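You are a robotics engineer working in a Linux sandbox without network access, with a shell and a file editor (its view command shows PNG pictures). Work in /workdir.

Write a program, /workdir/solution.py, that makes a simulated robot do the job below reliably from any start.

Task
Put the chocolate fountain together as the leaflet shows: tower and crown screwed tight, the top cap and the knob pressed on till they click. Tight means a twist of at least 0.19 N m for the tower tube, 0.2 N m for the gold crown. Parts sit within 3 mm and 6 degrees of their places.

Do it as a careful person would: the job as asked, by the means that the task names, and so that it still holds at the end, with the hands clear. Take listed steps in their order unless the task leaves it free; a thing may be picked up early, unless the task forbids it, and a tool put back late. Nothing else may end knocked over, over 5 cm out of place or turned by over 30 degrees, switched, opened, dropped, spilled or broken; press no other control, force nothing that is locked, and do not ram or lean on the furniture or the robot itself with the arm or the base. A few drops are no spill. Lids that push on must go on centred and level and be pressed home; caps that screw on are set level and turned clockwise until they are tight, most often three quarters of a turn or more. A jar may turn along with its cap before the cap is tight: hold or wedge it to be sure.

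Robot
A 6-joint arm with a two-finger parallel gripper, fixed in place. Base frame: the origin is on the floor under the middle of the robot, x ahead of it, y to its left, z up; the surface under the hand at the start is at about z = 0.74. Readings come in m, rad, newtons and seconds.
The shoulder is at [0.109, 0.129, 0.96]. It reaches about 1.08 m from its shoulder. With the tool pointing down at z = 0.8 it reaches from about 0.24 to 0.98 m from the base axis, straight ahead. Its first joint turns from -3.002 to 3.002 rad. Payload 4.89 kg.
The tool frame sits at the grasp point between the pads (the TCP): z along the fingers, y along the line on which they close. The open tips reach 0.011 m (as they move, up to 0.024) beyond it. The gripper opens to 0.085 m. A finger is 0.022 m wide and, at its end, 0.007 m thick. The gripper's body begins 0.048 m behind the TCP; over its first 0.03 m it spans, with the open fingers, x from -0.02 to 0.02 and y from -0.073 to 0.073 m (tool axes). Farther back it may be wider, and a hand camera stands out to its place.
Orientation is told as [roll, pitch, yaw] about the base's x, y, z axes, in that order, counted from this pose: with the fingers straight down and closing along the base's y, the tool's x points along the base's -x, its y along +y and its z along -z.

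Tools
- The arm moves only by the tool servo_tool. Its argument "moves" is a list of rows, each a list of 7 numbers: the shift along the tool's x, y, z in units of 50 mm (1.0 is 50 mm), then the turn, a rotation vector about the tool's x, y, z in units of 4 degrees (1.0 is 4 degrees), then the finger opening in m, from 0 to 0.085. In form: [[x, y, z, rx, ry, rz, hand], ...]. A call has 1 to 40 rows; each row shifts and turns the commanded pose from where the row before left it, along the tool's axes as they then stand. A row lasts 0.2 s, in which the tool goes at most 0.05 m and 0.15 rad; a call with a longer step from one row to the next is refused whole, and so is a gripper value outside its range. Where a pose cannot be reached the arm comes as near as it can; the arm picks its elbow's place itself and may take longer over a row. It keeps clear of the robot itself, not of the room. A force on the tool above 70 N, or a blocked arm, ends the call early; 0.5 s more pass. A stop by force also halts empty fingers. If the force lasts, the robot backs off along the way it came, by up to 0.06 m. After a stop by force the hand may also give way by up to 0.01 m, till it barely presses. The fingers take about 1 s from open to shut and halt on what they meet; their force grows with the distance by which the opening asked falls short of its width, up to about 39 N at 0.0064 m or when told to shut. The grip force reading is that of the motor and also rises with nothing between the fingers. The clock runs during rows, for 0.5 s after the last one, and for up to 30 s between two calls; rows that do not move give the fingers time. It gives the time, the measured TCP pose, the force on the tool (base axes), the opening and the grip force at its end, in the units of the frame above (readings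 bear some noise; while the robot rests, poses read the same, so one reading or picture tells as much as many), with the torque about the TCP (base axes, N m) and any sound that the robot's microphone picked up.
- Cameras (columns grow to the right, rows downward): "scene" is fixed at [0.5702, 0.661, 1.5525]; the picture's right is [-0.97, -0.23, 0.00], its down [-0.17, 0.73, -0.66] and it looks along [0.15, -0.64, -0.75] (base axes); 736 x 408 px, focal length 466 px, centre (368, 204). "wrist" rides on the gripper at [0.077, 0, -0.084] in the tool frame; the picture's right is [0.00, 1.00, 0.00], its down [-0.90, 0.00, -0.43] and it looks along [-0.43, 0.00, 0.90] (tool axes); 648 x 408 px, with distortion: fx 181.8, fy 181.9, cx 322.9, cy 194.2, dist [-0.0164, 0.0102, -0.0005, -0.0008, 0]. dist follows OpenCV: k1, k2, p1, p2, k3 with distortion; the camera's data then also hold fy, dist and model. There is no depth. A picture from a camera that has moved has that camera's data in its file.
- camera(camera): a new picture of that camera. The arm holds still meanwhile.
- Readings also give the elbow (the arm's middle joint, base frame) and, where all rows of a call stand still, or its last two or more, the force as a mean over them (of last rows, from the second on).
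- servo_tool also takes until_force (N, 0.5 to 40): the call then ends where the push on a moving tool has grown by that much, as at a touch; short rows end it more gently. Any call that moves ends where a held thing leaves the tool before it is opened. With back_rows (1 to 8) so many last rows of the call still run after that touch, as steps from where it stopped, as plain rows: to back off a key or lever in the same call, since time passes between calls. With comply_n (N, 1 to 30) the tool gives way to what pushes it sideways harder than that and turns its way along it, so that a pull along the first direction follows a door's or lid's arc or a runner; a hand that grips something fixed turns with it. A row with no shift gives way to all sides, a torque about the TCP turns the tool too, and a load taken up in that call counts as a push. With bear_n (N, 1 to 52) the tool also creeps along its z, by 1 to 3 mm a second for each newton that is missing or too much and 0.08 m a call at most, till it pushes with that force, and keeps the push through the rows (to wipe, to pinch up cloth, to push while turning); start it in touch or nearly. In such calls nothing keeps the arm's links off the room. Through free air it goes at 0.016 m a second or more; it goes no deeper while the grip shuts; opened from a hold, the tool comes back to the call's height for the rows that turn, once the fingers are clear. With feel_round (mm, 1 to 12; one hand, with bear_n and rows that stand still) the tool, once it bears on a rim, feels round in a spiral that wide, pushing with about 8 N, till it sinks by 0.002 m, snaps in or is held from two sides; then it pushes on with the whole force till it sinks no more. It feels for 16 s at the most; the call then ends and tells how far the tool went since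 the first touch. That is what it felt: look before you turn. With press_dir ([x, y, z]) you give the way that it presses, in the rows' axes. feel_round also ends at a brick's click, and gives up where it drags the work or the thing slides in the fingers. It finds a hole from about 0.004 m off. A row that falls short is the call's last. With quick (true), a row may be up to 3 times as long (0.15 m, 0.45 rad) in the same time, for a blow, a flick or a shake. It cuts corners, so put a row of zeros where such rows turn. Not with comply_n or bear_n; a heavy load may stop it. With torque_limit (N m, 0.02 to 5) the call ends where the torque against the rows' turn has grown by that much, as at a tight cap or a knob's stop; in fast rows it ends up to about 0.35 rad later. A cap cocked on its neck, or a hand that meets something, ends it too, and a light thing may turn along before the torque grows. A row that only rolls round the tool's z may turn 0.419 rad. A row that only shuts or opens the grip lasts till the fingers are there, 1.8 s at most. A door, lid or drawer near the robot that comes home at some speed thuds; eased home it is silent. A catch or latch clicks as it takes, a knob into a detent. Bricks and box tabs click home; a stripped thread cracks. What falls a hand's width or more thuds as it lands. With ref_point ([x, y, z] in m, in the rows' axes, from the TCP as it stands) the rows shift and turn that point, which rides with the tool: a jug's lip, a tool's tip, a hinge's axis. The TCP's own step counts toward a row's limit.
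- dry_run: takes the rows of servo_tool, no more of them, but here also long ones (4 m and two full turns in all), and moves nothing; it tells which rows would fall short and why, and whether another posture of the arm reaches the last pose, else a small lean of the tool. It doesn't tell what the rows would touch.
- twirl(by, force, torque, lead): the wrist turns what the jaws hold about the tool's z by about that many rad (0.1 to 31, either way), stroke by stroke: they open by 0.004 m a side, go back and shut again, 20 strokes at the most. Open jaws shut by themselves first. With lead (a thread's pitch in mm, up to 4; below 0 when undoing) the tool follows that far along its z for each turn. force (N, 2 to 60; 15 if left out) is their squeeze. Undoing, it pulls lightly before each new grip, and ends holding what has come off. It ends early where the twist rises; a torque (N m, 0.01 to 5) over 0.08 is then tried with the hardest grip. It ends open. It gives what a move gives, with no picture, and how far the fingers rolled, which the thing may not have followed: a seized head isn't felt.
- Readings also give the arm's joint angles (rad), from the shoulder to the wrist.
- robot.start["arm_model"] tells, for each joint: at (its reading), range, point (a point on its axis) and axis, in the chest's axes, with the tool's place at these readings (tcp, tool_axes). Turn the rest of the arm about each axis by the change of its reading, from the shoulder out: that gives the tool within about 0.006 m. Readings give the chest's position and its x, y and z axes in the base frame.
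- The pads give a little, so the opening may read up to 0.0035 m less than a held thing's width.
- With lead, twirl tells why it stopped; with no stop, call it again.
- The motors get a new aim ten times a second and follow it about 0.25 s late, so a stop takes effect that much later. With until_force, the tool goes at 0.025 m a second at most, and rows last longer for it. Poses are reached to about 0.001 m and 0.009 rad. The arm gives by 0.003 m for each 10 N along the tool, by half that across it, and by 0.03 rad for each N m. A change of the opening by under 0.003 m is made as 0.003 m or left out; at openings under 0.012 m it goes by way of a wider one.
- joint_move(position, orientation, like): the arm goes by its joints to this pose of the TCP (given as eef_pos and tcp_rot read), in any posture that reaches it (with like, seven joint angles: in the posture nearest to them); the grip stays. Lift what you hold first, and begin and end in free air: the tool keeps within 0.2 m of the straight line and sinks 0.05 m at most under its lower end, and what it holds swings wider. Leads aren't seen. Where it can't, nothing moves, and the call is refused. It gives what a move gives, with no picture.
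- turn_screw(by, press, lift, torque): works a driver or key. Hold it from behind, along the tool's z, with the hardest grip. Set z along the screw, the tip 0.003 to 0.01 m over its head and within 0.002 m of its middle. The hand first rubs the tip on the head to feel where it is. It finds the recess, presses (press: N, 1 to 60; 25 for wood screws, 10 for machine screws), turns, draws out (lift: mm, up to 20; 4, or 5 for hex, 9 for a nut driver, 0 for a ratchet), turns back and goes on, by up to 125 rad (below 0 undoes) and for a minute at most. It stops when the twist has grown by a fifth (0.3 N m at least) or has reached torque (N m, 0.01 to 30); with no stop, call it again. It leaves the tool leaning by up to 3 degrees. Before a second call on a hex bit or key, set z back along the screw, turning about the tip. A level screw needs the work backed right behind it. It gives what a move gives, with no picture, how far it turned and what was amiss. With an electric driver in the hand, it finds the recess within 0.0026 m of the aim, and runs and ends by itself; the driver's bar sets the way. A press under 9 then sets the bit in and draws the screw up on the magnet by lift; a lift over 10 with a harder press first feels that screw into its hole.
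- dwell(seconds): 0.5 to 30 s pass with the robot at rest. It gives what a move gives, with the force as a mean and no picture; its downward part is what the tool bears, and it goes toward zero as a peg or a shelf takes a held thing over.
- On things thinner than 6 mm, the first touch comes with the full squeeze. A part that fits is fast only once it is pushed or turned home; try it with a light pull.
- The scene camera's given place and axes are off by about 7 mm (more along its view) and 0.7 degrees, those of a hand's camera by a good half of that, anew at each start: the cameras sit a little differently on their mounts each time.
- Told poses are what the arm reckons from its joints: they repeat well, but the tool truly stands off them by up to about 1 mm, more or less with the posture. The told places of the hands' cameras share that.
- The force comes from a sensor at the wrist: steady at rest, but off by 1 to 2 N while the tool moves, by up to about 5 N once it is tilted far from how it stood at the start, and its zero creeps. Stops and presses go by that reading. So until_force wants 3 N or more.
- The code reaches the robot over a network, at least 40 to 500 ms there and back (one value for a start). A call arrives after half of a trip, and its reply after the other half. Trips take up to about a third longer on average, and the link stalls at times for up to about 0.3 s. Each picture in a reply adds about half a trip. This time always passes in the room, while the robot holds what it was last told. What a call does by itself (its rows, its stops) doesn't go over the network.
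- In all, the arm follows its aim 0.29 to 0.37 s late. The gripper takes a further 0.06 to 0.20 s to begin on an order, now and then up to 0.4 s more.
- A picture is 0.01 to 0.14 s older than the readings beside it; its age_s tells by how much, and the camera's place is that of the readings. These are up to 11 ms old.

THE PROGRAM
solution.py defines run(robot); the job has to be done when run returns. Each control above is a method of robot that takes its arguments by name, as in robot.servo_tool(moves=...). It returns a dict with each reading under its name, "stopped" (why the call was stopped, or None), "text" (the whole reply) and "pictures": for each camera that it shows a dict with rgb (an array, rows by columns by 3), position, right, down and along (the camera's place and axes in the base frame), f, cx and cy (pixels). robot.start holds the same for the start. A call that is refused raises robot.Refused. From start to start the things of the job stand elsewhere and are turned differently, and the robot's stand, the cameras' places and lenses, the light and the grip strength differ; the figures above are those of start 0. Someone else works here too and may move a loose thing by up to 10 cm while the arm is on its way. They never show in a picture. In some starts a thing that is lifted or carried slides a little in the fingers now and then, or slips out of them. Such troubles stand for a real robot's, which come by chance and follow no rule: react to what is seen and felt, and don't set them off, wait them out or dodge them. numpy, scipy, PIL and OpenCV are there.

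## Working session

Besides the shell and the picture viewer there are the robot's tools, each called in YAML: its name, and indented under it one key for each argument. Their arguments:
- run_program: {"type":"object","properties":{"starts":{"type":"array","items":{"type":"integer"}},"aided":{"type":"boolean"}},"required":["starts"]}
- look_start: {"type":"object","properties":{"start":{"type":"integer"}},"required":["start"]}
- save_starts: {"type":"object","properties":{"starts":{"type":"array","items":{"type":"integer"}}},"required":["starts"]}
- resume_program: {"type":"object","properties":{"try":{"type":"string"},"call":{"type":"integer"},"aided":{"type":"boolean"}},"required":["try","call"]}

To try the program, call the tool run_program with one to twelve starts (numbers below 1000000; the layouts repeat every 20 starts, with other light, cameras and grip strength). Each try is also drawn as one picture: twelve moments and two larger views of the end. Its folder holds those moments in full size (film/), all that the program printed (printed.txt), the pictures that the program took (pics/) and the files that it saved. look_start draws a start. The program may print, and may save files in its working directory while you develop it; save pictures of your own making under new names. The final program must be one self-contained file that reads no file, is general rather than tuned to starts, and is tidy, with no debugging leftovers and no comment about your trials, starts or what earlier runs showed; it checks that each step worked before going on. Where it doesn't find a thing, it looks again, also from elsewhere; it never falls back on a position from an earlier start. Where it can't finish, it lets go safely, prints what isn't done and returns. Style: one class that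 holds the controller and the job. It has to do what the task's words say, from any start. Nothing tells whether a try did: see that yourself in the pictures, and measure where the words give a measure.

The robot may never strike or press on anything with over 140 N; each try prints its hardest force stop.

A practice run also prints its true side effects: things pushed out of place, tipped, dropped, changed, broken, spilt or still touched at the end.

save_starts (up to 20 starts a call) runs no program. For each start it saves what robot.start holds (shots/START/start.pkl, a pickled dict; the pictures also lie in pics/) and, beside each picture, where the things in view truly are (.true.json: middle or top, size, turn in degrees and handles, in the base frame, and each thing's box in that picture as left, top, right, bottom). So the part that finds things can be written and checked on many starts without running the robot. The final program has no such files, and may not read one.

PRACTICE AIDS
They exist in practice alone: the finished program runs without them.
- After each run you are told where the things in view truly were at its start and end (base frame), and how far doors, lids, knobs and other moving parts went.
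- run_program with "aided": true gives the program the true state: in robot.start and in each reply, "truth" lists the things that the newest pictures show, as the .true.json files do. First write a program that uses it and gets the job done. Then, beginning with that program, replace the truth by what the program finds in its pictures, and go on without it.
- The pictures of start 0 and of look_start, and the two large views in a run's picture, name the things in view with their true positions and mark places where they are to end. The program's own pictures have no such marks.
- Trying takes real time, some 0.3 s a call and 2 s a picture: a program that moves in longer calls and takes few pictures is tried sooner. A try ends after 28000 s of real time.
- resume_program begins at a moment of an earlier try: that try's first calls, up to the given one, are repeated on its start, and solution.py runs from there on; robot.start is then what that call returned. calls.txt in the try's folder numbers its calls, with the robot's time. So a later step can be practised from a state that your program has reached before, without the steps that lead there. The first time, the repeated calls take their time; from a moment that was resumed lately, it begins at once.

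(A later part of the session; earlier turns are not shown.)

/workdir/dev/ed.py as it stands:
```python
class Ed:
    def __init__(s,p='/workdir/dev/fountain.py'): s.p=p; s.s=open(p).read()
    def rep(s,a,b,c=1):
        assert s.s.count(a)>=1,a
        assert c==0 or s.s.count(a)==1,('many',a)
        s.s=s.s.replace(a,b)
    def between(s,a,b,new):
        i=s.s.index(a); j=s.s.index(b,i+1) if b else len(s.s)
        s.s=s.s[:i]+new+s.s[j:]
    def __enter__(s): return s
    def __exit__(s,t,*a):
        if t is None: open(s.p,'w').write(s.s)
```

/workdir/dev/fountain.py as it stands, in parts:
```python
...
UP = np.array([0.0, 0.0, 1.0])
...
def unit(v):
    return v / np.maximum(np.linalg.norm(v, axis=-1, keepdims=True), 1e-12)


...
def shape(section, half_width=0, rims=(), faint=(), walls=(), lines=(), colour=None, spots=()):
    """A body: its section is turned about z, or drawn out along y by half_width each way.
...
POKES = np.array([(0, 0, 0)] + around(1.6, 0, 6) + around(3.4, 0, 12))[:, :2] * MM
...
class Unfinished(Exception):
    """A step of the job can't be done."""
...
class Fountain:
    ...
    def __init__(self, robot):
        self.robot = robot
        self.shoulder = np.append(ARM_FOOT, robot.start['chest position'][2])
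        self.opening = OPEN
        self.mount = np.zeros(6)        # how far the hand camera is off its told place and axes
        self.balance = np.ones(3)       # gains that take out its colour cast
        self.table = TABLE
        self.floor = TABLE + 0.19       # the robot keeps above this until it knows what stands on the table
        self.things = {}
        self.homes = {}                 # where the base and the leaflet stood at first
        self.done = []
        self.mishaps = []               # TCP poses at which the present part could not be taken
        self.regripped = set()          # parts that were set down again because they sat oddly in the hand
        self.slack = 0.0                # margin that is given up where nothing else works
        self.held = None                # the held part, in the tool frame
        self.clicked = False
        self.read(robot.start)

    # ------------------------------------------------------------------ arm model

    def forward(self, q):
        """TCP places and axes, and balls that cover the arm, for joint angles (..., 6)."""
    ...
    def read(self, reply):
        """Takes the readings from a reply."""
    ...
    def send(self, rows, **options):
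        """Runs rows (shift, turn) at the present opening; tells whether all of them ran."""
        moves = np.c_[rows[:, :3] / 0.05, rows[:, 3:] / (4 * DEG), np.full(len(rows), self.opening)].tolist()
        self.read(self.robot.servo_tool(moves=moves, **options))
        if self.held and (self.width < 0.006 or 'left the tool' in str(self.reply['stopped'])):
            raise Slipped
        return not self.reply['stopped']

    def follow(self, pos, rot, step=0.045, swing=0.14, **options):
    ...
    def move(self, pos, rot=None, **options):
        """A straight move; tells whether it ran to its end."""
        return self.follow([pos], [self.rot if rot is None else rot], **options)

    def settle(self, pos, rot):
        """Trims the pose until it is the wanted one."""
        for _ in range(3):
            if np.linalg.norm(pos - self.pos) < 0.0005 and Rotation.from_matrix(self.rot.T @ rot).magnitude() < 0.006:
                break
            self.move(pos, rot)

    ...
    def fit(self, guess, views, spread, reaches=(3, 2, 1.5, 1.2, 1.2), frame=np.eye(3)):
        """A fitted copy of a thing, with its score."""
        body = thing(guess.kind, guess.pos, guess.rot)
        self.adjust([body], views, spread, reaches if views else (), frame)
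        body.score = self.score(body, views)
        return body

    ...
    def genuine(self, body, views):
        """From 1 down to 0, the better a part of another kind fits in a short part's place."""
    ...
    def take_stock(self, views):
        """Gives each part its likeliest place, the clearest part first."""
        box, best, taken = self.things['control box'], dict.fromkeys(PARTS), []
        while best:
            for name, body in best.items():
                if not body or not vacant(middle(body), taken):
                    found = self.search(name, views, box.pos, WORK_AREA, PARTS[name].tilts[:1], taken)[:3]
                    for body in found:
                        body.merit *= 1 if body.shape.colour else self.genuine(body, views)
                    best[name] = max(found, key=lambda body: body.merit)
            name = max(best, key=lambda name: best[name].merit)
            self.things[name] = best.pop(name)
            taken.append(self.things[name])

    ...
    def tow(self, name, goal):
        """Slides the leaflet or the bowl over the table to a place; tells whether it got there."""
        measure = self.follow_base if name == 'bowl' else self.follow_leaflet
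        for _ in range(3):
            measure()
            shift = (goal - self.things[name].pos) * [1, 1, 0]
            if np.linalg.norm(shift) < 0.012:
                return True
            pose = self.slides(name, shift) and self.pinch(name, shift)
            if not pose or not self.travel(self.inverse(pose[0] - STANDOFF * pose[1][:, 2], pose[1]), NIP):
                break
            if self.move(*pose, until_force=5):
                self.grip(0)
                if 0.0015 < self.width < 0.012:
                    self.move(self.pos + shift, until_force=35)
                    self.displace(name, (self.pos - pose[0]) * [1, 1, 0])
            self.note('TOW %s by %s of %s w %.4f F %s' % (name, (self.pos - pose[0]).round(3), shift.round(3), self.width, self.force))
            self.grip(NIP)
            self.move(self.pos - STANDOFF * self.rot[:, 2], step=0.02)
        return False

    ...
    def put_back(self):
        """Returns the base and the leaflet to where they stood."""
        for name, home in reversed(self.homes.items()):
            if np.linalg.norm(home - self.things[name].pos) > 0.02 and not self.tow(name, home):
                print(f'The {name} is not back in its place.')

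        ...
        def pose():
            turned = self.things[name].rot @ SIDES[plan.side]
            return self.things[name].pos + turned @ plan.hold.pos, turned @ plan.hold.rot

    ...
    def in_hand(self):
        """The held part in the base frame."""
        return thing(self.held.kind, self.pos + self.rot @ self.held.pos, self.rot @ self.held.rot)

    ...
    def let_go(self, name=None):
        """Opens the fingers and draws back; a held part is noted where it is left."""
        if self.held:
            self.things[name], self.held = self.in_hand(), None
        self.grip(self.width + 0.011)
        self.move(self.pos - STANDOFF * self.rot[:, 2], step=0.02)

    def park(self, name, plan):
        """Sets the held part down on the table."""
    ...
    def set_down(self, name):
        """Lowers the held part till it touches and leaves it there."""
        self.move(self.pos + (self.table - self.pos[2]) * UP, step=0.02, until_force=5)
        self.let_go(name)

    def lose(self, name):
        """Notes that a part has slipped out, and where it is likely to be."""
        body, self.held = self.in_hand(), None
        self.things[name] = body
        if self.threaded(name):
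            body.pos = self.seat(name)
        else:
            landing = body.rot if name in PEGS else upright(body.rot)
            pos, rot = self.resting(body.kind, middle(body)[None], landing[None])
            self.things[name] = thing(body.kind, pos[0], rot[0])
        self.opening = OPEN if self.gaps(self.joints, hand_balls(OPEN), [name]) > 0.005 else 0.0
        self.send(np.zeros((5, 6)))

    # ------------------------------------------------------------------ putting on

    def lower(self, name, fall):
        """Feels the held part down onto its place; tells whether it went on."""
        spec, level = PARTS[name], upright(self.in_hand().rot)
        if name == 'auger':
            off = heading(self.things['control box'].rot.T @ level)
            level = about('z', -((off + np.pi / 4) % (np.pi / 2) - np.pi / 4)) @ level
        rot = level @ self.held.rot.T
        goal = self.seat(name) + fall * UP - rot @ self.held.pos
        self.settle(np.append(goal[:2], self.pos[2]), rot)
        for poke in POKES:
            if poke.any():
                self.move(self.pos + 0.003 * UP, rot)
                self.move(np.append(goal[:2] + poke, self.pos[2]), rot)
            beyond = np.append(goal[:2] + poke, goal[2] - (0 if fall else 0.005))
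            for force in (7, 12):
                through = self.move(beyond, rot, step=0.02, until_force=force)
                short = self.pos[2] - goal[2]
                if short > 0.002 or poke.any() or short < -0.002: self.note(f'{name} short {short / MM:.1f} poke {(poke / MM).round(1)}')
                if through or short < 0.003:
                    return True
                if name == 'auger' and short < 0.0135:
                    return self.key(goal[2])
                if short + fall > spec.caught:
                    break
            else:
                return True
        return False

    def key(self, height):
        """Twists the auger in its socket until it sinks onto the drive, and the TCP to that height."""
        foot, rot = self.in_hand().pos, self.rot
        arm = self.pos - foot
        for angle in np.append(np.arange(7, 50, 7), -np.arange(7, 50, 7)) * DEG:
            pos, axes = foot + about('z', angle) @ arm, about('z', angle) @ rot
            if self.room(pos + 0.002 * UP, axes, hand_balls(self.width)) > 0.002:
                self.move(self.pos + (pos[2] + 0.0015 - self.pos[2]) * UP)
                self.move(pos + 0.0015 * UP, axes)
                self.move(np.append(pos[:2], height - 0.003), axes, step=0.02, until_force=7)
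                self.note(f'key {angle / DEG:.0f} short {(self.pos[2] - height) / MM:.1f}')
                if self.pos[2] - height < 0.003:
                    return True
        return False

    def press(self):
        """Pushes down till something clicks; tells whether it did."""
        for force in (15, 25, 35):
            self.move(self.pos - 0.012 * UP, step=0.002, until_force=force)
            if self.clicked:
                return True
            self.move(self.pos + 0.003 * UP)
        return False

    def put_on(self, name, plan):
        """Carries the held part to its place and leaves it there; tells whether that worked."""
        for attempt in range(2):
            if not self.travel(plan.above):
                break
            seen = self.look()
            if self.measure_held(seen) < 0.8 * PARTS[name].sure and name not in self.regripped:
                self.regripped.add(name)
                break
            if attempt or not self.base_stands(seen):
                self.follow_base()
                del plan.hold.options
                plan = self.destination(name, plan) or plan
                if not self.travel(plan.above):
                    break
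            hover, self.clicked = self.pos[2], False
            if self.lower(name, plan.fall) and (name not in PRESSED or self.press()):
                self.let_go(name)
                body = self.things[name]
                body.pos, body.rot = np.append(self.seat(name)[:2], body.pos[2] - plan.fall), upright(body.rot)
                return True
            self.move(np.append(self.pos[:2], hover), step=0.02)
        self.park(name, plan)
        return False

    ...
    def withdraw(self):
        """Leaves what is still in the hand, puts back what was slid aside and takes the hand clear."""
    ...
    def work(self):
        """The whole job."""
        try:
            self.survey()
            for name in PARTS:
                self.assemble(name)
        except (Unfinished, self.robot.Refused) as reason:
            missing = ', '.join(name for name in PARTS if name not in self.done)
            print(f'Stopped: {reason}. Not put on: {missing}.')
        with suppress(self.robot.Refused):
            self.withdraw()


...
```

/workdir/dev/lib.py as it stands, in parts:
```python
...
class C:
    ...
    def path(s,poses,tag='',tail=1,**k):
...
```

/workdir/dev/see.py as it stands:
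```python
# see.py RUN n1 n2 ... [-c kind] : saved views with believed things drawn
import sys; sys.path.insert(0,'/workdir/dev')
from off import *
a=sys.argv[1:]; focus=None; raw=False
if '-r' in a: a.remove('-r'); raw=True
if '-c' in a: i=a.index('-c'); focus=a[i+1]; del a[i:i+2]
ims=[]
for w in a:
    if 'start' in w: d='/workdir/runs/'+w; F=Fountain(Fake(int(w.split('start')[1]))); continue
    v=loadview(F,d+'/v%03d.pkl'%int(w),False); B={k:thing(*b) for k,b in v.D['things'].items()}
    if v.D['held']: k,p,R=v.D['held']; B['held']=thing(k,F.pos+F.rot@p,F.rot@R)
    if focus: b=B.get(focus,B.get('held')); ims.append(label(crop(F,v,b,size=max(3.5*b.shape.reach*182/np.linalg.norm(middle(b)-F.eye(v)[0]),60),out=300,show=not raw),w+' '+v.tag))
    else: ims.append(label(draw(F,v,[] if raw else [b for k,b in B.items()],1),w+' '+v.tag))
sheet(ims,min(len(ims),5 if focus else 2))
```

```bash
cd /workdir && PYTHONPATH=dev python3 - <<'E'
from ed import Ed
with Ed() as e:
    e.rep("""                    for body in found:
                        body.merit *= 1 if body.shape.colour else self.genuine(body, views)
                    best[name] = max(found, key=lambda body: body.merit)
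""","""                    for fit in found:
                        fit.merit *= 1 if fit.shape.colour else self.genuine(fit, views)
                    best[name] = max(found, key=lambda fit: fit.merit)
""")
    e.rep("""        self.clicked = False
        self.read(robot.start)""","""        self.clicked = False
        self.bumps = 0                  # how often the robot has been stopped by something that it did not expect
        self.read(robot.start)""")
    e.rep("""        if self.held and (self.width < 0.006 or 'left the tool' in str(self.reply['stopped'])):
            raise Slipped
        return not self.reply['stopped']
""","""        stopped = self.reply['stopped'] or ''
        if self.held and (self.width < 0.006 or 'left the tool' in stopped):
            raise Slipped
        if 'passed its limit' in stopped or 'blocked' in stopped:
            self.bumps += 1
            if self.bumps > 3:
                raise Unfinished('the arm keeps meeting something unseen')
        return not stopped
""")
    e.rep("""                    self.move(self.pos + shift, until_force=35)
""","""                    self.move(self.pos + 0.008 * unit(shift), step=0.004)
                    self.move(pose[0] + shift, until_force=30)
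""")
    e.rep("""        self.send(np.zeros((5, 6)))

""","""        self.send(np.zeros((5, 6)))
        if self.width > self.opening + 0.006:
            self.let_go()

""")
    e.rep("""        self.settle(np.append(goal[:2], self.pos[2]), rot)
        for poke in POKES:
""","""        self.settle(np.append(goal[:2], self.pos[2]), rot)
        touches = []
        for poke in POKES:
""")
    e.rep("""                if name == 'auger' and short < 0.0135:
                    return self.key(goal[2])
                if short + fall > spec.caught:
                    break
            else:
                return True
        return False
""","""                if name == 'auger' and short < (0.0135 if len(touches) < 6 else 0.02):
                    return self.key(goal[2])
                if short + fall > spec.caught:
                    break
            else:
                return True
            touches.append(short)
            if 0.006 < touches[0] - short < 0.03:       # the part is sliding up between the fingers
                break
        return False
""")
    e.rep("""        foot, rot = self.in_hand().pos, self.rot
        arm = self.pos - foot
""","""        foot, rot, sunk = self.in_hand().pos, self.rot, max(height + 0.003, self.pos[2] - 0.008)
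        arm = self.pos - foot
""")
    e.rep("""                if self.pos[2] - height < 0.003:
                    return True
""","""                if self.pos[2] < sunk:
                    return True
""")
    e.rep("""            self.move(np.append(self.pos[:2], hover), step=0.02)
        self.park(name, plan)
""","""            self.move(self.pos + 0.003 * UP)
            self.move(np.append(self.pos[:2], hover + 0.02), step=0.02, until_force=15)
            if self.pos[2] < hover - 0.003:
                self.let_go(name)
                return False
        self.park(name, plan)
""")
    e.rep("""        self.slack = 0.0
        if self.held:
            with suppress(Slipped):
                self.set_down(self.held.kind)
            self.held = None
        self.put_back()
        if self.done:
""","""        self.slack, self.bumps = 0.0, 0
        if self.held:
            with suppress(Slipped):
                self.set_down(self.held.kind)
            self.held = None
        with suppress(Unfinished):
            self.put_back()
        if self.done:
""")
    e.rep("""        with suppress(self.robot.Refused):
            self.withdraw()""","""        with suppress(Unfinished, self.robot.Refused):
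            self.withdraw()""")
E
python3 -c "import sys; sys.path.insert(0,'dev'); import harness"; cat solution.py
```

```text
import sys; sys.path.insert(0,'/workdir/dev')
from harness import run
```

run_program:
  starts: [157,164,166,172,173,174,175,176,177,178,179,180]
  aided: true

```text
start 157: the program ran to its end; ended at 713 s after 350 calls; force stops 0; side effects: none; picture: runs/047_start157/film.png
truly, at the start (base frame, m): fountain base middle [0.433, -0.57, 0.789], turned -136.0 degrees; auger middle [0.6, -0.512, 0.837], turned -140.0 degrees; pierced guard ring middle [0.554, -0.457, 0.761], turned -140.0 degrees; large fountain tier middle [0.681, -0.429, 0.765], turned -140.0 degrees; black spacer middle [0.522, -0.395, 0.759], turned -140.0 degrees; middle fountain tier middle [0.208, -0.823, 0.764], turned 134.0 degrees; black spacer middle [0.206, -0.694, 0.759], turned 19.0 degrees; small fountain tier middle [0.614, -0.248, 0.762], turned 50.0 degrees; tower tube middle [0.422, -0.758, 0.764], turned -82.0 degrees; gold crown middle [0.328, -0.701, 0.761], turned -135.0 degrees; white top cap middle [0.354, -0.8, 0.761], turned -47.0 degrees; red knob middle [0.26, -0.894, 0.749], turned 129.0 degrees; blue tier board middle [0.619, -0.418, 0.751], turned -140.0 degrees
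truly, at the end (base frame, m): fountain base middle [0.433, -0.57, 0.789], turned -136.0 degrees; pierced guard ring middle [0.454, -0.592, 0.815], turned -157.0 degrees; large fountain tier middle [0.455, -0.591, 0.863], turned -164.0 degrees; middle fountain tier middle [0.454, -0.59, 0.905], turned 151.0 degrees; small fountain tier middle [0.454, -0.592, 0.947], turned 10.0 degrees; gold crown middle [0.454, -0.591, 0.977], turned 48.0 degrees; white top cap middle [0.454, -0.591, 0.997], turned -33.0 degrees; red knob middle [0.365, -0.5, 0.78], turned 173.0 degrees; blue tier board middle [0.619, -0.418, 0.751], turned -140.0 degrees
done 11 t 712.4

start 164: the program ran to its end; ended at 614 s after 344 calls; force stops 0; side effects: none; picture: runs/047_start164/film.png
truly, at the start (base frame, m): fountain base middle [0.331, -0.678, 0.789], turned -133.0 degrees; auger middle [0.529, -0.614, 0.837], turned -132.0 degrees; pierced guard ring middle [0.452, -0.562, 0.761], turned -48.0 degrees; large fountain tier middle [0.653, -0.501, 0.763], turned -104.0 degrees; black spacer middle [0.409, -0.497, 0.759], turned -13.0 degrees; middle fountain tier middle [0.146, -0.983, 0.763], turned -77.0 degrees; black spacer middle [0.154, -0.731, 0.758], turned -109.0 degrees; small fountain tier middle [0.49, -0.393, 0.765], turned 164.0 degrees; tower tube middle [0.318, -0.911, 0.763], turned -69.0 degrees; gold crown middle [0.042, -0.832, 0.758], turned -136.0 degrees; white top cap middle [0.197, -0.869, 0.761], turned 123.0 degrees; red knob middle [0.108, -0.808, 0.757], turned -124.0 degrees; blue tier board middle [0.535, -0.518, 0.751], turned -132.0 degrees
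truly, at the end (base frame, m): fountain base middle [0.331, -0.678, 0.789], turned -133.0 degrees; large fountain tier middle [0.353, -0.697, 0.863], turned -135.0 degrees; middle fountain tier middle [0.354, -0.699, 0.905], turned -56.0 degrees; small fountain tier middle [0.353, -0.698, 0.947], turned 143.0 degrees; gold crown middle [0.353, -0.698, 0.977], turned 57.0 degrees; white top cap middle [0.353, -0.698, 0.997], turned 134.0 degrees; red knob middle [0.26, -0.611, 0.78], turned -85.0 degrees; blue peg board middle [0.187, -0.86, 0.752], turned -135.0 degrees
done 11 t 613.9

start 166: the program ran to its end; ended at 741 s after 362 calls; force stops 0; side effects: none; picture: runs/047_start166/film.png
truly, at the start (base frame, m): fountain base middle [0.77, -0.1, 0.789], turned -90.0 degrees; auger middle [0.85, 0.061, 0.837], turned -90.0 degrees; pierced guard ring middle [0.778, 0.061, 0.761], turned -90.0 degrees; large fountain tier middle [0.865, 0.193, 0.765], turned 45.0 degrees; black spacer middle [0.922, 0.036, 0.756], turned -95.0 degrees; middle fountain tier middle [0.807, -0.425, 0.765], turned -92.0 degrees; black spacer middle [0.9, -0.246, 0.756], turned -117.0 degrees; small fountain tier middle [0.703, 0.18, 0.765], turned 37.0 degrees; tower tube middle [0.687, -0.269, 0.767], turned -113.0 degrees; gold crown middle [0.785, -0.248, 0.761], turned 86.0 degrees; white top cap middle [0.718, -0.338, 0.761], turned -91.0 degrees; red knob middle [0.687, -0.412, 0.757], turned -64.0 degrees
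truly, at the end (base frame, m): fountain base middle [0.77, -0.1, 0.789], turned -90.0 degrees; auger middle [0.8, -0.1, 0.891], turned -90.0 degrees; large fountain tier middle [0.8, -0.1, 0.863], turned 20.0 degrees; middle fountain tier middle [0.8, -0.101, 0.905], turned -71.0 degrees; small fountain tier middle [0.799, -0.1, 0.947], turned 12.0 degrees; gold crown middle [0.8, -0.1, 0.977], turned -87.0 degrees; white top cap middle [0.8, -0.1, 0.997], turned -74.0 degrees; red knob middle [0.672, -0.1, 0.78], turned -50.0 degrees; blue peg board middle [0.778, -0.334, 0.752], turned -91.0 degrees; fountain leaflet middle [1.079, -0.093, 0.873], turned -89.0 degrees
slipped small tier
done 11 t 740.5

start 172: the program ran to its end; ended at 653 s after 394 calls; force stops 0; side effects: none; picture: runs/047_start172/film.png
truly, at the start (base frame, m): fountain base middle [0.743, -0.085, 0.789], turned -92.0 degrees; auger middle [0.849, 0.093, 0.837], turned -85.0 degrees; pierced guard ring middle [0.778, 0.088, 0.761], turned -85.0 degrees; large fountain tier middle [0.854, 0.3, 0.762], turned 107.0 degrees; black spacer middle [0.706, 0.121, 0.759], turned 87.0 degrees; middle fountain tier middle [0.838, -0.364, 0.765], turned -91.0 degrees; black spacer middle [0.67, -0.428, 0.755], turned 43.0 degrees; small fountain tier middle [0.708, 0.221, 0.765], turned -47.0 degrees; tower tube middle [0.852, -0.263, 0.834], turned -91.0 degrees; gold crown middle [0.916, -0.242, 0.758], turned -12.0 degrees; white top cap middle [0.731, -0.327, 0.761], turned -91.0 degrees; red knob middle [0.864, -0.452, 0.749], turned -1.0 degrees; blue tier board middle [0.784, 0.163, 0.751], turned -85.0 degrees
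truly, at the end (base frame, m): fountain base middle [0.743, -0.085, 0.789], turned -92.0 degrees; pierced guard ring middle [0.773, -0.087, 0.815], turned -103.0 degrees; large fountain tier middle [0.772, -0.087, 0.863], turned 74.0 degrees; middle fountain tier middle [0.773, -0.086, 0.905], turned -79.0 degrees; small fountain tier middle [0.772, -0.086, 0.947], turned -73.0 degrees; gold crown middle [0.772, -0.086, 0.977], turned 165.0 degrees; white top cap middle [0.772, -0.086, 0.997], turned -70.0 degrees; red knob middle [0.645, -0.083, 0.78], turned 35.0 degrees; blue tier board middle [0.784, 0.163, 0.751], turned -85.0 degrees
done 11 t 652.7

start 173: the program ran to its end; ended at 707 s after 350 calls; force stops 0; side effects: none; picture: runs/047_start173/film.png
truly, at the start (base frame, m): fountain base middle [0.421, -0.693, 0.789], turned -137.0 degrees; auger middle [0.573, -0.629, 0.837], turned -135.0 degrees; pierced guard ring middle [0.539, -0.532, 0.761], turned 107.0 degrees; large fountain tier middle [0.716, -0.496, 0.763], turned -168.0 degrees; black spacer middle [0.45, -0.511, 0.759], turned 152.0 degrees; middle fountain tier middle [0.253, -0.968, 0.764], turned 172.0 degrees; black spacer middle [0.248, -0.722, 0.757], turned -111.0 degrees; small fountain tier middle [0.55, -0.375, 0.762], turned 135.0 degrees; tower tube middle [0.344, -0.858, 0.834], turned -135.0 degrees; gold crown middle [0.293, -0.808, 0.761], turned -135.0 degrees; white top cap middle [0.197, -0.826, 0.761], turned 48.0 degrees; red knob middle [0.125, -0.846, 0.757], turned 53.0 degrees
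truly, at the end (base frame, m): fountain base middle [0.421, -0.693, 0.789], turned -137.0 degrees; auger middle [0.441, -0.715, 0.891], turned -138.0 degrees; pierced guard ring middle [0.441, -0.716, 0.815], turned 81.0 degrees; large fountain tier middle [0.442, -0.716, 0.863], turned 167.0 degrees; middle fountain tier middle [0.442, -0.716, 0.905], turned -169.0 degrees; small fountain tier middle [0.441, -0.715, 0.947], turned 109.0 degrees; gold crown middle [0.441, -0.715, 0.977], turned 51.0 degrees; white top cap middle [0.441, -0.715, 0.997], turned 69.0 degrees; red knob middle [0.355, -0.621, 0.78], turned 80.0 degrees; blue peg board middle [0.257, -0.86, 0.752], turned -135.0 degrees; fountain leaflet middle [0.599, -0.936, 0.873], turned -143.0 degrees; blue tier board middle [0.584, -0.533, 0.751], turned -135.0 degrees
slipped crown
done 11 t 706.2

start 174: the program ran to its end; ended at 726 s after 376 calls; force stops 0; side effects: none; picture: runs/047_start174/film.png
truly, at the start (base frame, m): fountain base middle [0.491, -0.639, 0.789], turned -132.0 degrees; auger middle [0.676, -0.541, 0.837], turned -134.0 degrees; pierced guard ring middle [0.612, -0.505, 0.761], turned 35.0 degrees; large fountain tier middle [0.76, -0.454, 0.765], turned -56.0 degrees; black spacer middle [0.549, -0.393, 0.756], turned -115.0 degrees; middle fountain tier middle [0.288, -0.924, 0.763], turned -8.0 degrees; black spacer middle [0.291, -0.663, 0.756], turned -117.0 degrees; small fountain tier middle [0.679, -0.321, 0.765], turned 172.0 degrees; tower tube middle [0.24, -0.712, 0.765], turned 152.0 degrees; gold crown middle [0.37, -0.74, 0.761], turned -137.0 degrees; white top cap middle [0.331, -0.797, 0.761], turned -172.0 degrees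; red knob middle [0.257, -0.806, 0.757], turned -50.0 degrees
truly, at the end (base frame, m): fountain base middle [0.491, -0.639, 0.789], turned -132.0 degrees; large fountain tier middle [0.514, -0.659, 0.863], turned -84.0 degrees; middle fountain tier middle [0.513, -0.659, 0.905], turned 10.0 degrees; small fountain tier middle [0.514, -0.659, 0.947], turned 145.0 degrees; gold crown middle [0.514, -0.658, 0.977], turned -109.0 degrees; white top cap middle [0.514, -0.658, 0.997], turned -154.0 degrees; red knob middle [0.418, -0.574, 0.78], turned -32.0 degrees; blue peg board middle [0.333, -0.791, 0.752], turned -137.0 degrees
slipped crown
slipped crown
done 11 t 725.6

start 175: the program ran to its end; ended at 642 s after 349 calls; force stops 0; side effects: none; picture: runs/047_start175/film.png
truly, at the start (base frame, m): fountain base middle [0.46, -0.656, 0.789], turned -134.0 degrees; auger middle [0.631, -0.592, 0.837], turned -130.0 degrees; pierced guard ring middle [0.576, -0.545, 0.761], turned -130.0 degrees; large fountain tier middle [0.696, -0.496, 0.765], turned -130.0 degrees; black spacer middle [0.51, -0.447, 0.758], turned 58.0 degrees; middle fountain tier middle [0.256, -0.955, 0.763], turned 118.0 degrees; black spacer middle [0.302, -0.702, 0.759], turned 7.0 degrees; small fountain tier middle [0.579, -0.359, 0.764], turned 100.0 degrees; tower tube middle [0.421, -0.857, 0.765], turned -116.0 degrees; gold crown middle [0.328, -0.772, 0.761], turned -135.0 degrees; white top cap middle [0.144, -0.837, 0.754], turned -123.0 degrees; red knob middle [0.342, -0.872, 0.757], turned -81.0 degrees; blue peg board middle [0.293, -0.824, 0.752], turned -135.0 degrees
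truly, at the end (base frame, m): fountain base middle [0.46, -0.656, 0.789], turned -134.0 degrees; large fountain tier middle [0.482, -0.677, 0.863], turned -156.0 degrees; middle fountain tier middle [0.481, -0.678, 0.905], turned 139.0 degrees; small fountain tier middle [0.481, -0.677, 0.947], turned 75.0 degrees; gold crown middle [0.481, -0.677, 0.977], turned 50.0 degrees; white top cap middle [0.481, -0.677, 0.997], turned -99.0 degrees; red knob middle [0.389, -0.588, 0.78], turned -73.0 degrees; blue peg board middle [0.293, -0.824, 0.752], turned -135.0 degrees; blue tier board middle [0.634, -0.496, 0.751], turned -130.0 degrees
done 11 t 642.2

start 176: the program ran to its end; ended at 641 s after 326 calls; force stops 0; side effects: none; picture: runs/047_start176/film.png
truly, at the start (base frame, m): fountain base middle [0.742, -0.24, 0.789], turned -90.0 degrees; auger middle [0.85, -0.089, 0.837], turned -90.0 degrees; pierced guard ring middle [0.715, -0.07, 0.761], turned 20.0 degrees; large fountain tier middle [0.838, 0.026, 0.765], turned -90.0 degrees; black spacer middle [0.921, -0.105, 0.756], turned 150.0 degrees; middle fountain tier middle [0.845, -0.579, 0.765], turned 108.0 degrees; black spacer middle [0.667, -0.446, 0.756], turned 59.0 degrees; small fountain tier middle [0.665, 0.029, 0.764], turned 66.0 degrees; tower tube middle [0.699, -0.386, 0.764], turned 109.0 degrees; gold crown middle [0.778, -0.414, 0.761], turned -90.0 degrees; white top cap middle [0.726, -0.502, 0.761], turned -82.0 degrees; red knob middle [0.749, -0.53, 0.757], turned 158.0 degrees; blue tier board middle [0.79, -0.014, 0.751], turned -90.0 degrees
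truly, at the end (base frame, m): fountain base middle [0.742, -0.24, 0.789], turned -90.0 degrees; pierced guard ring middle [0.772, -0.24, 0.815], turned 6.0 degrees; large fountain tier middle [0.772, -0.24, 0.863], turned -114.0 degrees; middle fountain tier middle [0.773, -0.241, 0.905], turned 135.0 degrees; small fountain tier middle [0.772, -0.24, 0.947], turned 42.0 degrees; gold crown middle [0.772, -0.24, 0.977], turned 87.0 degrees; white top cap middle [0.772, -0.24, 0.997], turned -68.0 degrees; red knob middle [0.644, -0.24, 0.78], turned -173.0 degrees; blue peg board middle [0.79, -0.476, 0.752], turned -90.0 degrees
done 11 t 641.0

start 177: the program ran to its end; ended at 652 s after 342 calls; force stops 0; side effects: none; picture: runs/047_start177/film.png
truly, at the start (base frame, m): fountain base middle [0.433, -0.57, 0.789], turned -136.0 degrees; auger middle [0.6, -0.512, 0.837], turned -140.0 degrees; pierced guard ring middle [0.554, -0.457, 0.761], turned -140.0 degrees; large fountain tier middle [0.681, -0.429, 0.765], turned -140.0 degrees; black spacer middle [0.522, -0.395, 0.759], turned -140.0 degrees; middle fountain tier middle [0.208, -0.823, 0.764], turned 134.0 degrees; black spacer middle [0.206, -0.694, 0.759], turned 19.0 degrees; small fountain tier middle [0.614, -0.248, 0.762], turned 50.0 degrees; tower tube middle [0.422, -0.758, 0.764], turned -82.0 degrees; gold crown middle [0.328, -0.701, 0.761], turned -135.0 degrees; white top cap middle [0.354, -0.8, 0.761], turned -47.0 degrees; red knob middle [0.26, -0.894, 0.749], turned 129.0 degrees; blue tier board middle [0.619, -0.418, 0.751], turned -140.0 degrees
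truly, at the end (base frame, m): fountain base middle [0.433, -0.57, 0.789], turned -136.0 degrees; pierced guard ring middle [0.454, -0.591, 0.815], turned -157.0 degrees; large fountain tier middle [0.455, -0.591, 0.863], turned -164.0 degrees; middle fountain tier middle [0.454, -0.59, 0.905], turned 156.0 degrees; small fountain tier middle [0.454, -0.591, 0.947], turned 19.0 degrees; gold crown middle [0.454, -0.591, 0.977], turned 52.0 degrees; white top cap middle [0.454, -0.591, 0.997], turned -34.0 degrees; red knob middle [0.365, -0.499, 0.78], turned 174.0 degrees; blue tier board middle [0.619, -0.418, 0.751], turned -140.0 degrees
done 11 t 651.9

start 178: the program ran to its end; ended at 796 s after 412 calls; force stops 0; side effects: none; picture: runs/047_start178/film.png
truly, at the start (base frame, m): fountain base middle [0.401, -0.535, 0.789], turned -134.0 degrees; auger middle [0.595, -0.476, 0.837], turned -137.0 degrees; pierced guard ring middle [0.546, -0.423, 0.761], turned -137.0 degrees; large fountain tier middle [0.671, -0.388, 0.765], turned -137.0 degrees; black spacer middle [0.511, -0.323, 0.759], turned -121.0 degrees; middle fountain tier middle [0.247, -0.831, 0.764], turned 46.0 degrees; black spacer middle [0.245, -0.618, 0.759], turned -135.0 degrees; small fountain tier middle [0.6, -0.282, 0.765], turned 137.0 degrees; tower tube middle [0.426, -0.749, 0.76], turned -15.0 degrees; gold crown middle [0.293, -0.666, 0.761], turned -135.0 degrees; white top cap middle [0.166, -0.755, 0.761], turned 136.0 degrees; red knob middle [0.127, -0.703, 0.757], turned 154.0 degrees; blue peg board middle [0.258, -0.718, 0.752], turned -135.0 degrees; blue tier board middle [0.609, -0.381, 0.751], turned -137.0 degrees
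truly, at the end (base frame, m): fountain base middle [0.401, -0.535, 0.789], turned -134.0 degrees; auger middle [0.422, -0.556, 0.891], turned -134.0 degrees; pierced guard ring middle [0.422, -0.556, 0.815], turned -151.0 degrees; large fountain tier middle [0.423, -0.555, 0.863], turned -167.0 degrees; middle fountain tier middle [0.422, -0.556, 0.905], turned 61.0 degrees; small fountain tier middle [0.421, -0.556, 0.947], turned 107.0 degrees; tower tube middle [0.422, -0.556, 0.888], turned 45.0 degrees; gold crown middle [0.422, -0.556, 0.977], turned 53.0 degrees; white top cap middle [0.338, -0.596, 0.754], turned -81.0 degrees; red knob middle [0.127, -0.703, 0.757], turned 154.0 degrees; fountain leaflet middle [0.633, -0.754, 0.873], turned -134.0 degrees; blue peg board middle [0.258, -0.718, 0.752], turned -135.0 degrees
slipped cap
Stopped: the cap would not go on. Not put on: cap, knob.
done 9 t 795.2

start 179: the program ran to its end; ended at 705 s after 339 calls; force stops 0; side effects: none; picture: runs/047_start179/film.png
truly, at the start (base frame, m): fountain base middle [0.52, -0.646, 0.789], turned -133.0 degrees; auger middle [0.692, -0.59, 0.837], turned -134.0 degrees; pierced guard ring middle [0.64, -0.54, 0.761], turned -134.0 degrees; large fountain tier middle [0.805, -0.473, 0.765], turned 122.0 degrees; black spacer middle [0.555, -0.454, 0.756], turned 154.0 degrees; middle fountain tier middle [0.354, -0.909, 0.765], turned 22.0 degrees; black spacer middle [0.36, -0.697, 0.759], turned 59.0 degrees; small fountain tier middle [0.661, -0.346, 0.763], turned 80.0 degrees; tower tube middle [0.504, -0.833, 0.764], turned -32.0 degrees; gold crown middle [0.399, -0.773, 0.761], turned -135.0 degrees; white top cap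 middle [0.306, -0.799, 0.761], turned -45.0 degrees; red knob middle [0.252, -0.81, 0.757], turned -48.0 degrees
truly, at the end (base frame, m): fountain base middle [0.521, -0.646, 0.789], turned -133.0 degrees; large fountain tier middle [0.543, -0.666, 0.863], turned 99.0 degrees; middle fountain tier middle [0.543, -0.666, 0.905], turned 37.0 degrees; small fountain tier middle [0.543, -0.666, 0.947], turned 57.0 degrees; gold crown middle [0.542, -0.666, 0.977], turned 46.0 degrees; white top cap middle [0.542, -0.666, 0.997], turned -35.0 degrees; red knob middle [0.449, -0.578, 0.78], turned -31.0 degrees; blue peg board middle [0.364, -0.826, 0.752], turned -135.0 degrees
done 11 t 704.3

start 180: the program ran to its end; ended at 685 s after 340 calls; force stops 0; side effects: none; picture: runs/047_start180/film.png
truly, at the start (base frame, m): fountain base middle [0.774, -0.048, 0.789], turned -90.0 degrees; auger middle [0.85, 0.145, 0.837], turned -86.0 degrees; pierced guard ring middle [0.778, 0.14, 0.761], turned -86.0 degrees; large fountain tier middle [0.852, 0.307, 0.764], turned -27.0 degrees; black spacer middle [0.704, 0.125, 0.759], turned -111.0 degrees; middle fountain tier middle [0.853, -0.378, 0.764], turned 61.0 degrees; black spacer middle [0.689, -0.178, 0.757], turned 92.0 degrees; small fountain tier middle [0.711, 0.251, 0.765], turned -86.0 degrees; tower tube middle [0.902, -0.195, 0.765], turned 56.0 degrees; gold crown middle [0.778, -0.214, 0.761], turned -90.0 degrees; white top cap middle [0.743, -0.334, 0.761], turned -4.0 degrees; red knob middle [0.716, -0.403, 0.749], turned -166.0 degrees; blue tier board middle [0.785, 0.216, 0.751], turned -86.0 degrees
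truly, at the end (base frame, m): fountain base middle [0.774, -0.048, 0.789], turned -90.0 degrees; auger middle [0.803, -0.048, 0.891], turned -90.0 degrees; large fountain tier middle [0.803, -0.048, 0.863], turned -60.0 degrees; middle fountain tier middle [0.803, -0.048, 0.905], turned 80.0 degrees; small fountain tier middle [0.803, -0.048, 0.947], turned -113.0 degrees; gold crown middle [0.803, -0.048, 0.977], turned 94.0 degrees; white top cap middle [0.803, -0.048, 0.997], turned 18.0 degrees; red knob middle [0.675, -0.048, 0.78], turned -141.0 degrees; blue peg board middle [0.79, -0.276, 0.752], turned -90.0 degrees; fountain leaflet middle [1.086, -0.033, 0.873], turned -92.0 degrees
done 11 t 684.6
```

```bash
cd /workdir; python3 dev/scan.py 047 | cut -c1-200; sed -n '/CROWN v/,$p' runs/047_start178/log.txt | cut -c1-220
```

```text
== 047_start157
 108 TUBE v20 inspect S0.36 trust 0.95 err [ 0.5  0.2 -0.2] tilt 89.9/90
 367 lower spacer short 24.3 poke [0. 0.]
 481 kept 0.53 err [-0.4  1.1  2.5] tilt 0.7/1 slid 0.53 x0.00 err [-0.4  1.1  2.5] tilt 0.7/1 small tier
 488 small tier short 3.1 poke [0. 0.]
 490 small tier short 2.5 poke [0. 0.]
 692 knob short 6.1 poke [0. 0.]
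 695 knob short 6.2 poke [1.6 0. ]
 699 knob short 7.2 poke [0.8 1.4]
 702 knob short 2.7 poke [-0.8  1.4]
== 047_start164
 101 TUBE v20 inspect S0.42 trust 1.40 err [-0.3 -0.5 -1.6] tilt 85.5/86
 214 standoff -0.11 of 0.81 guard
 214 NOT PICKED lean -45 w 0.0762 fall 0 c1.7 slack 0
== 047_start166
 277 kept 0.69 err [-2.6 -0.4  1.4] tilt 2.0/0 slid 0.69 x0.00 err [-2.6 -0.4  1.4] tilt 2.0/0 guard
 325 kept 0.71 err [-1.9 -0.   1.4] tilt 0.2/0 slid 0.71 x0.00 err [-1.9 -0.   1.4] tilt 0.2/0 large tier
 348 LOWER SPACER v35 inspect S0.80 trust 1.91 err [-1.7 -1.1  0.4] tilt 14.1/14
 391 MIDDLE TIER v40 inspect S0.81 trust 1.92 err [-1.6  0.3  0.8] tilt 0.6/0
 409 kept 0.70 err [-1.4 -0.6  1.8] tilt 1.5/0 slid 0.70 x0.00 err [-1.4 -0.6  1.8] tilt 1.5/0 middle tier
 450 kept 0.56 err [-1.9 -1.1  0.2] tilt 0.2/2 slid 0.56 x0.00 err [-1.9 -1.1  0.2] tilt 0.2/2 upper spacer
 488 > pick small tier p[0.7021, 0.1798, 0.8239] F[-0.2, -0.2, 0.3] w0.0204 ['stopped in row 3: the held thing left the tool; the commanded pose is now the measured one']
 488 SLIPPED small tier at [-100.  279.   53.]
 496 SMALL TIER v53 inspect S0.74 trust 1.76 err [-1.6 -0.6  0.8] tilt 0.2/0
 537 CROWN v58 inspect S0.83 trust 1.75 err [-1.6 -0.7  0.7] tilt 1.7/0
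 703 KNOB v70 inspect S0.84 trust 2.22 err [-1.7  0.2  1. ] tilt 0.9/0
 728 knob short 5.8 poke [0. 0.]
== 047_start172
 112 kept 0.45 err [ 0.1 -0.2  5.3] tilt 0.6/0 slid 0.67 x0.99 err [ 0.1 -0.3  0.3] tilt 0.3/0 tube
 338 UPPER SPACER v45 inspect S0.67 trust 1.59 err [-3.8 -2.8 -1.9] tilt 5.1/12
 357 kept 0.19 err [-0.4 -4.3 -1.2] tilt 0.8/19 slid 0.34 x0.92 err [-0.3 -4.8 -7.9] tilt 8.0/19 upper spacer
 361 upper spacer short 44.5 poke [0. 0.]
 364 upper spacer short 42.7 poke [1.6 0. ]
 367 upper spacer short 42.5 poke [0.8 1.4]
 370 upper spacer short 42.7 poke [-0.8  1.4]
 373 upper spacer short 42.4 poke [-1.6  0. ]
 376 upper spacer short 42.0 poke [-0.8 -1.4]
 378 upper spacer short 41.8 poke [ 0.8 -1.4]
 381 upper spacer short 42.4 poke [3.4 0. ]
 384 upper spacer short 42.0 poke [2.9 1.7]
 387 upper spacer short 42.0 poke [1.7 2.9]
 390 upper spacer short 41.3 poke [0.  3.4]
 393 upper spacer short 41.6 poke [-1.7  2.9]
 396 upper spacer short 42.0 poke [-2.9  1.7]
 399 upper spacer short 42.0 poke [-3.4  0. ]
 402 upper spacer short 41.5 poke [-2.9 -1.7]
 405 upper spacer short 40.6 poke [-1.7 -2.9]
 408 upper spacer short 34.8 poke [-0.  -3.4]
 409 upper spacer short 26.7 poke [-0.  -3.4]
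 414 confirm 0.07 at -2, high 0.63 at 37 upper spacer
 416 confirm 0.07 at -1, high 0.42 at 36 upper spacer
 416 NOT CONFIRMED
== 047_start173
 347 lower spacer short 30.3 poke [0. 0.]
 506 > pick crown p[0.2924, -0.808, 0.8277] F[-0.1, 0.3, -0.2] w0.0325 ['stopped in row 4: the held thing left the tool; the commanded pose is now the measured one']
 506 SLIPPED crown at [ -31. -173.   68.]
== 047_start174
 108 TUBE v20 inspect S0.48 trust 1.60 err [-0.3  0.1 -1.8] tilt 95.8/96
 291 kept 0.65 err [-1.7  0.8 -0.9] tilt 0.2/0 slid 0.65 x0.00 err [-1.7  0.8 -0.9] tilt 0.2/0 large tier
 483 > pick crown p[0.3686, -0.7402, 0.8143] F[-1.0, -0.5, -1.4] w0.0273 ['stopped in row 3: the held thing left the tool; the commanded pose is now the measured one']
 483 SLIPPED crown at [ -54. -155.   55.]
 507 > carry crown p[0.3918, -0.7395, 0.9961] F[-1.3, -0.8, -0.7] w0.0133 ['stopped in row 7: the held thing left the tool; the commanded pose is now the measured one']
 507 SLIPPED crown at [ -37. -140.  236.]
 520 CROWN v63 inspect S0.50 trust 1.19 err [-0.7  0.5 -0.6] tilt 81.0/81
 548 picked lean -90 w 0.0447 fall 0 c7.3 slack 0 crown
 687 pin 0.44 [ 0.1  0.9 -1. ]
== 047_start175
 141 NOT PICKED lean -82 w 0.0605 fall 0 c4.0 slack 0
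 161 picked lean -82 w 0.0340 fall 0 c7.3 slack 0 tube
== 047_start176
 135 kept 0.44 err [1.8 0.2 0.3] tilt 0.9/1 slid 0.54 x0.97 err [ 3.6 -0.7 -3. ] tilt 2.1/1 tube
 145 tube short -3.1 poke [0. 0.]
== 047_start177
 106 TUBE v20 inspect S0.41 trust 1.04 err [ 0.6 -0.4 -0.1] tilt 89.6/90
 568 screwed True by 3.9 crown
 593 kept 0.43 err [0.5 0.1 1.7] tilt 0.6/2 slid 0.43 x0.00 err [0.5 0.1 1.7] tilt 0.6/2 cap
 615 KNOB v67 inspect S0.73 trust 1.92 err [-0.1  1.   2.3] tilt 1.2/0
== 047_start178
 323 kept 0.56 err [ 0.2 -0.8  1.9] tilt 0.3/1 slid 0.56 x0.00 err [ 0.2 -0.8  1.9] tilt 0.3/1 lower spacer
 594 > carry cap p[0.3795, -0.6022, 1.0546] F[0.1, 0.3, -0.5] w0.0 ['heard: thud', 'stopped in row 16: the held thing left the tool; the commanded pose is now the measure
 594 SLIPPED cap at [  1. -63. 289.]
 632 CAP v77 inspect S0.33 trust 0.86 err [ 0.2 -0.5 -1.3] tilt 116.8/120
 685 NOT PICKED lean -68 w 0.0243 fall 0 c7.2 slack 0.008
 700 NOT PICKED lean -75 w 0.0247 fall 0 c10.8 slack 0.008
 716 NOT PICKED lean -68 w 0.0460 fall 0 c10.7 slack 0.008
 720 CAP v95 inspect S0.42 trust 1.11 err [ 0.6  0.3 -0.3] tilt 121.0/120
 736 NOT PICKED lean -75 w 0.0460 fall 0 c13.8 slack 0.008
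 752 NOT PICKED lean -75 w 0.0460 fall 0 c18.0 slack 0.008
 756 CAP v101 inspect S0.43 trust 1.12 err [ 0.8  0.3 -0.4] tilt 120.0/120
 773 NOT PICKED lean -68 w 0.0460 fall 0 c22.0 slack 0.008
 788 NOT PICKED lean -82 w 0.0410 fall 0 c17.9 slack 0.008
== 047_start179
 380 lower spacer short 44.2 poke [0. 0.]
== 047_start180
 455 CROWN v55 inspect S0.86 trust 2.05 err [-0.6 -0.7  0.7] tilt 0.3/0
 459 standoff 0.78 of 0.86
 471 picked lean 0 w 0.0502 fall 0 c0.2 slack 0
 474 kept 0.54 err [ 0.4 -0.9  0.9] tilt 0.7/1 slid 0.54 x0.00 err [ 0.4 -0.9  0.9] tilt 0.7/1
 474 bowl 0.84 n 161 moved [ 0.1 -0.1  0.2]
 554 twists [0.22 0.26 0.31]
 557 screwed True by 4.4
 559 confirm 0.65 at -2, high 0.24 at 10
 565 CAP v60 inspect S0.43 trust 0.43 err [-54.5  -3.2   0.9] tilt 6.2/0
 572 CAP v62 inspect S0.28 trust 0.00 err [-67.  -11.2  -5.2] tilt 95.0/0
 578 CAP v64 inspect S0.67 trust 1.76 err [-0.9 -0.6  0.3] tilt 1.4/0
 582 standoff 0.63 of 0.67
 590 picked lean 0 w 0.0156 fall 0 c0.2 slack 0
 594 > carry cap p[0.3795, -0.6022, 1.0546] F[0.1, 0.3, -0.5] w0.0 ['heard: thud', 'stopped in row 16: the held thing left the tool; the commanded pose is now the measured one']
 594 SLIPPED cap at [  1. -63. 289.]
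 601 CAP v67 inspect S0.37 trust 0.00 err [ 56.2 -10.7 164.6] tilt 122.5/120
 632 CAP v77 inspect S0.33 trust 0.86 err [ 0.2 -0.5 -1.3] tilt 116.8/120
 680 standoff 0.57 of 0.33
 685 NOT PICKED lean -68 w 0.0243 fall 0 c7.2 slack 0.008
 689 CAP v89 inspect S0.54 trust 1.43 err [0.5 0.3 0.6] tilt 122.2/120
 695 standoff 0.58 of 0.54
 700 NOT PICKED lean -75 w 0.0247 fall 0 c10.8 slack 0.008
 704 CAP v92 inspect S0.47 trust 1.23 err [ 0.5  0.1 -0.4] tilt 120.3/120
 711 standoff 0.58 of 0.47
 716 NOT PICKED lean -68 w 0.0460 fall 0 c10.7 slack 0.008
 720 CAP v95 inspect S0.42 trust 1.11 err [ 0.6  0.3 -0.3] tilt 121.0/120
 731 standoff 0.42 of 0.42
 736 NOT PICKED lean -75 w 0.0460 fall 0 c13.8 slack 0.008
 740 CAP v98 inspect S0.47 trust 1.23 err [ 1.   0.2 -0.4] tilt 121.0/120
 747 standoff 0.47 of 0.47
 752 NOT PICKED lean -75 w 0.0460 fall 0 c18.0 slack 0.008
 756 CAP v101 inspect S0.43 trust 1.12 err [ 0.8  0.3 -0.4] tilt 120.0/120
 768 standoff 0.61 of 0.43
 773 NOT PICKED lean -68 w 0.0460 fall 0 c22.0 slack 0.008
 776 CAP v104 inspect S0.46 trust 1.21 err [ 0.4 -0.   0.5] tilt 120.7/120
 783 standoff 0.50 of 0.46
 788 NOT PICKED lean -82 w 0.0410 fall 0 c17.9 slack 0.008
```

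```bash
cd /workdir && python3 dev/see.py 047_start178 88 89 90 93
```

```text
(no output)
```

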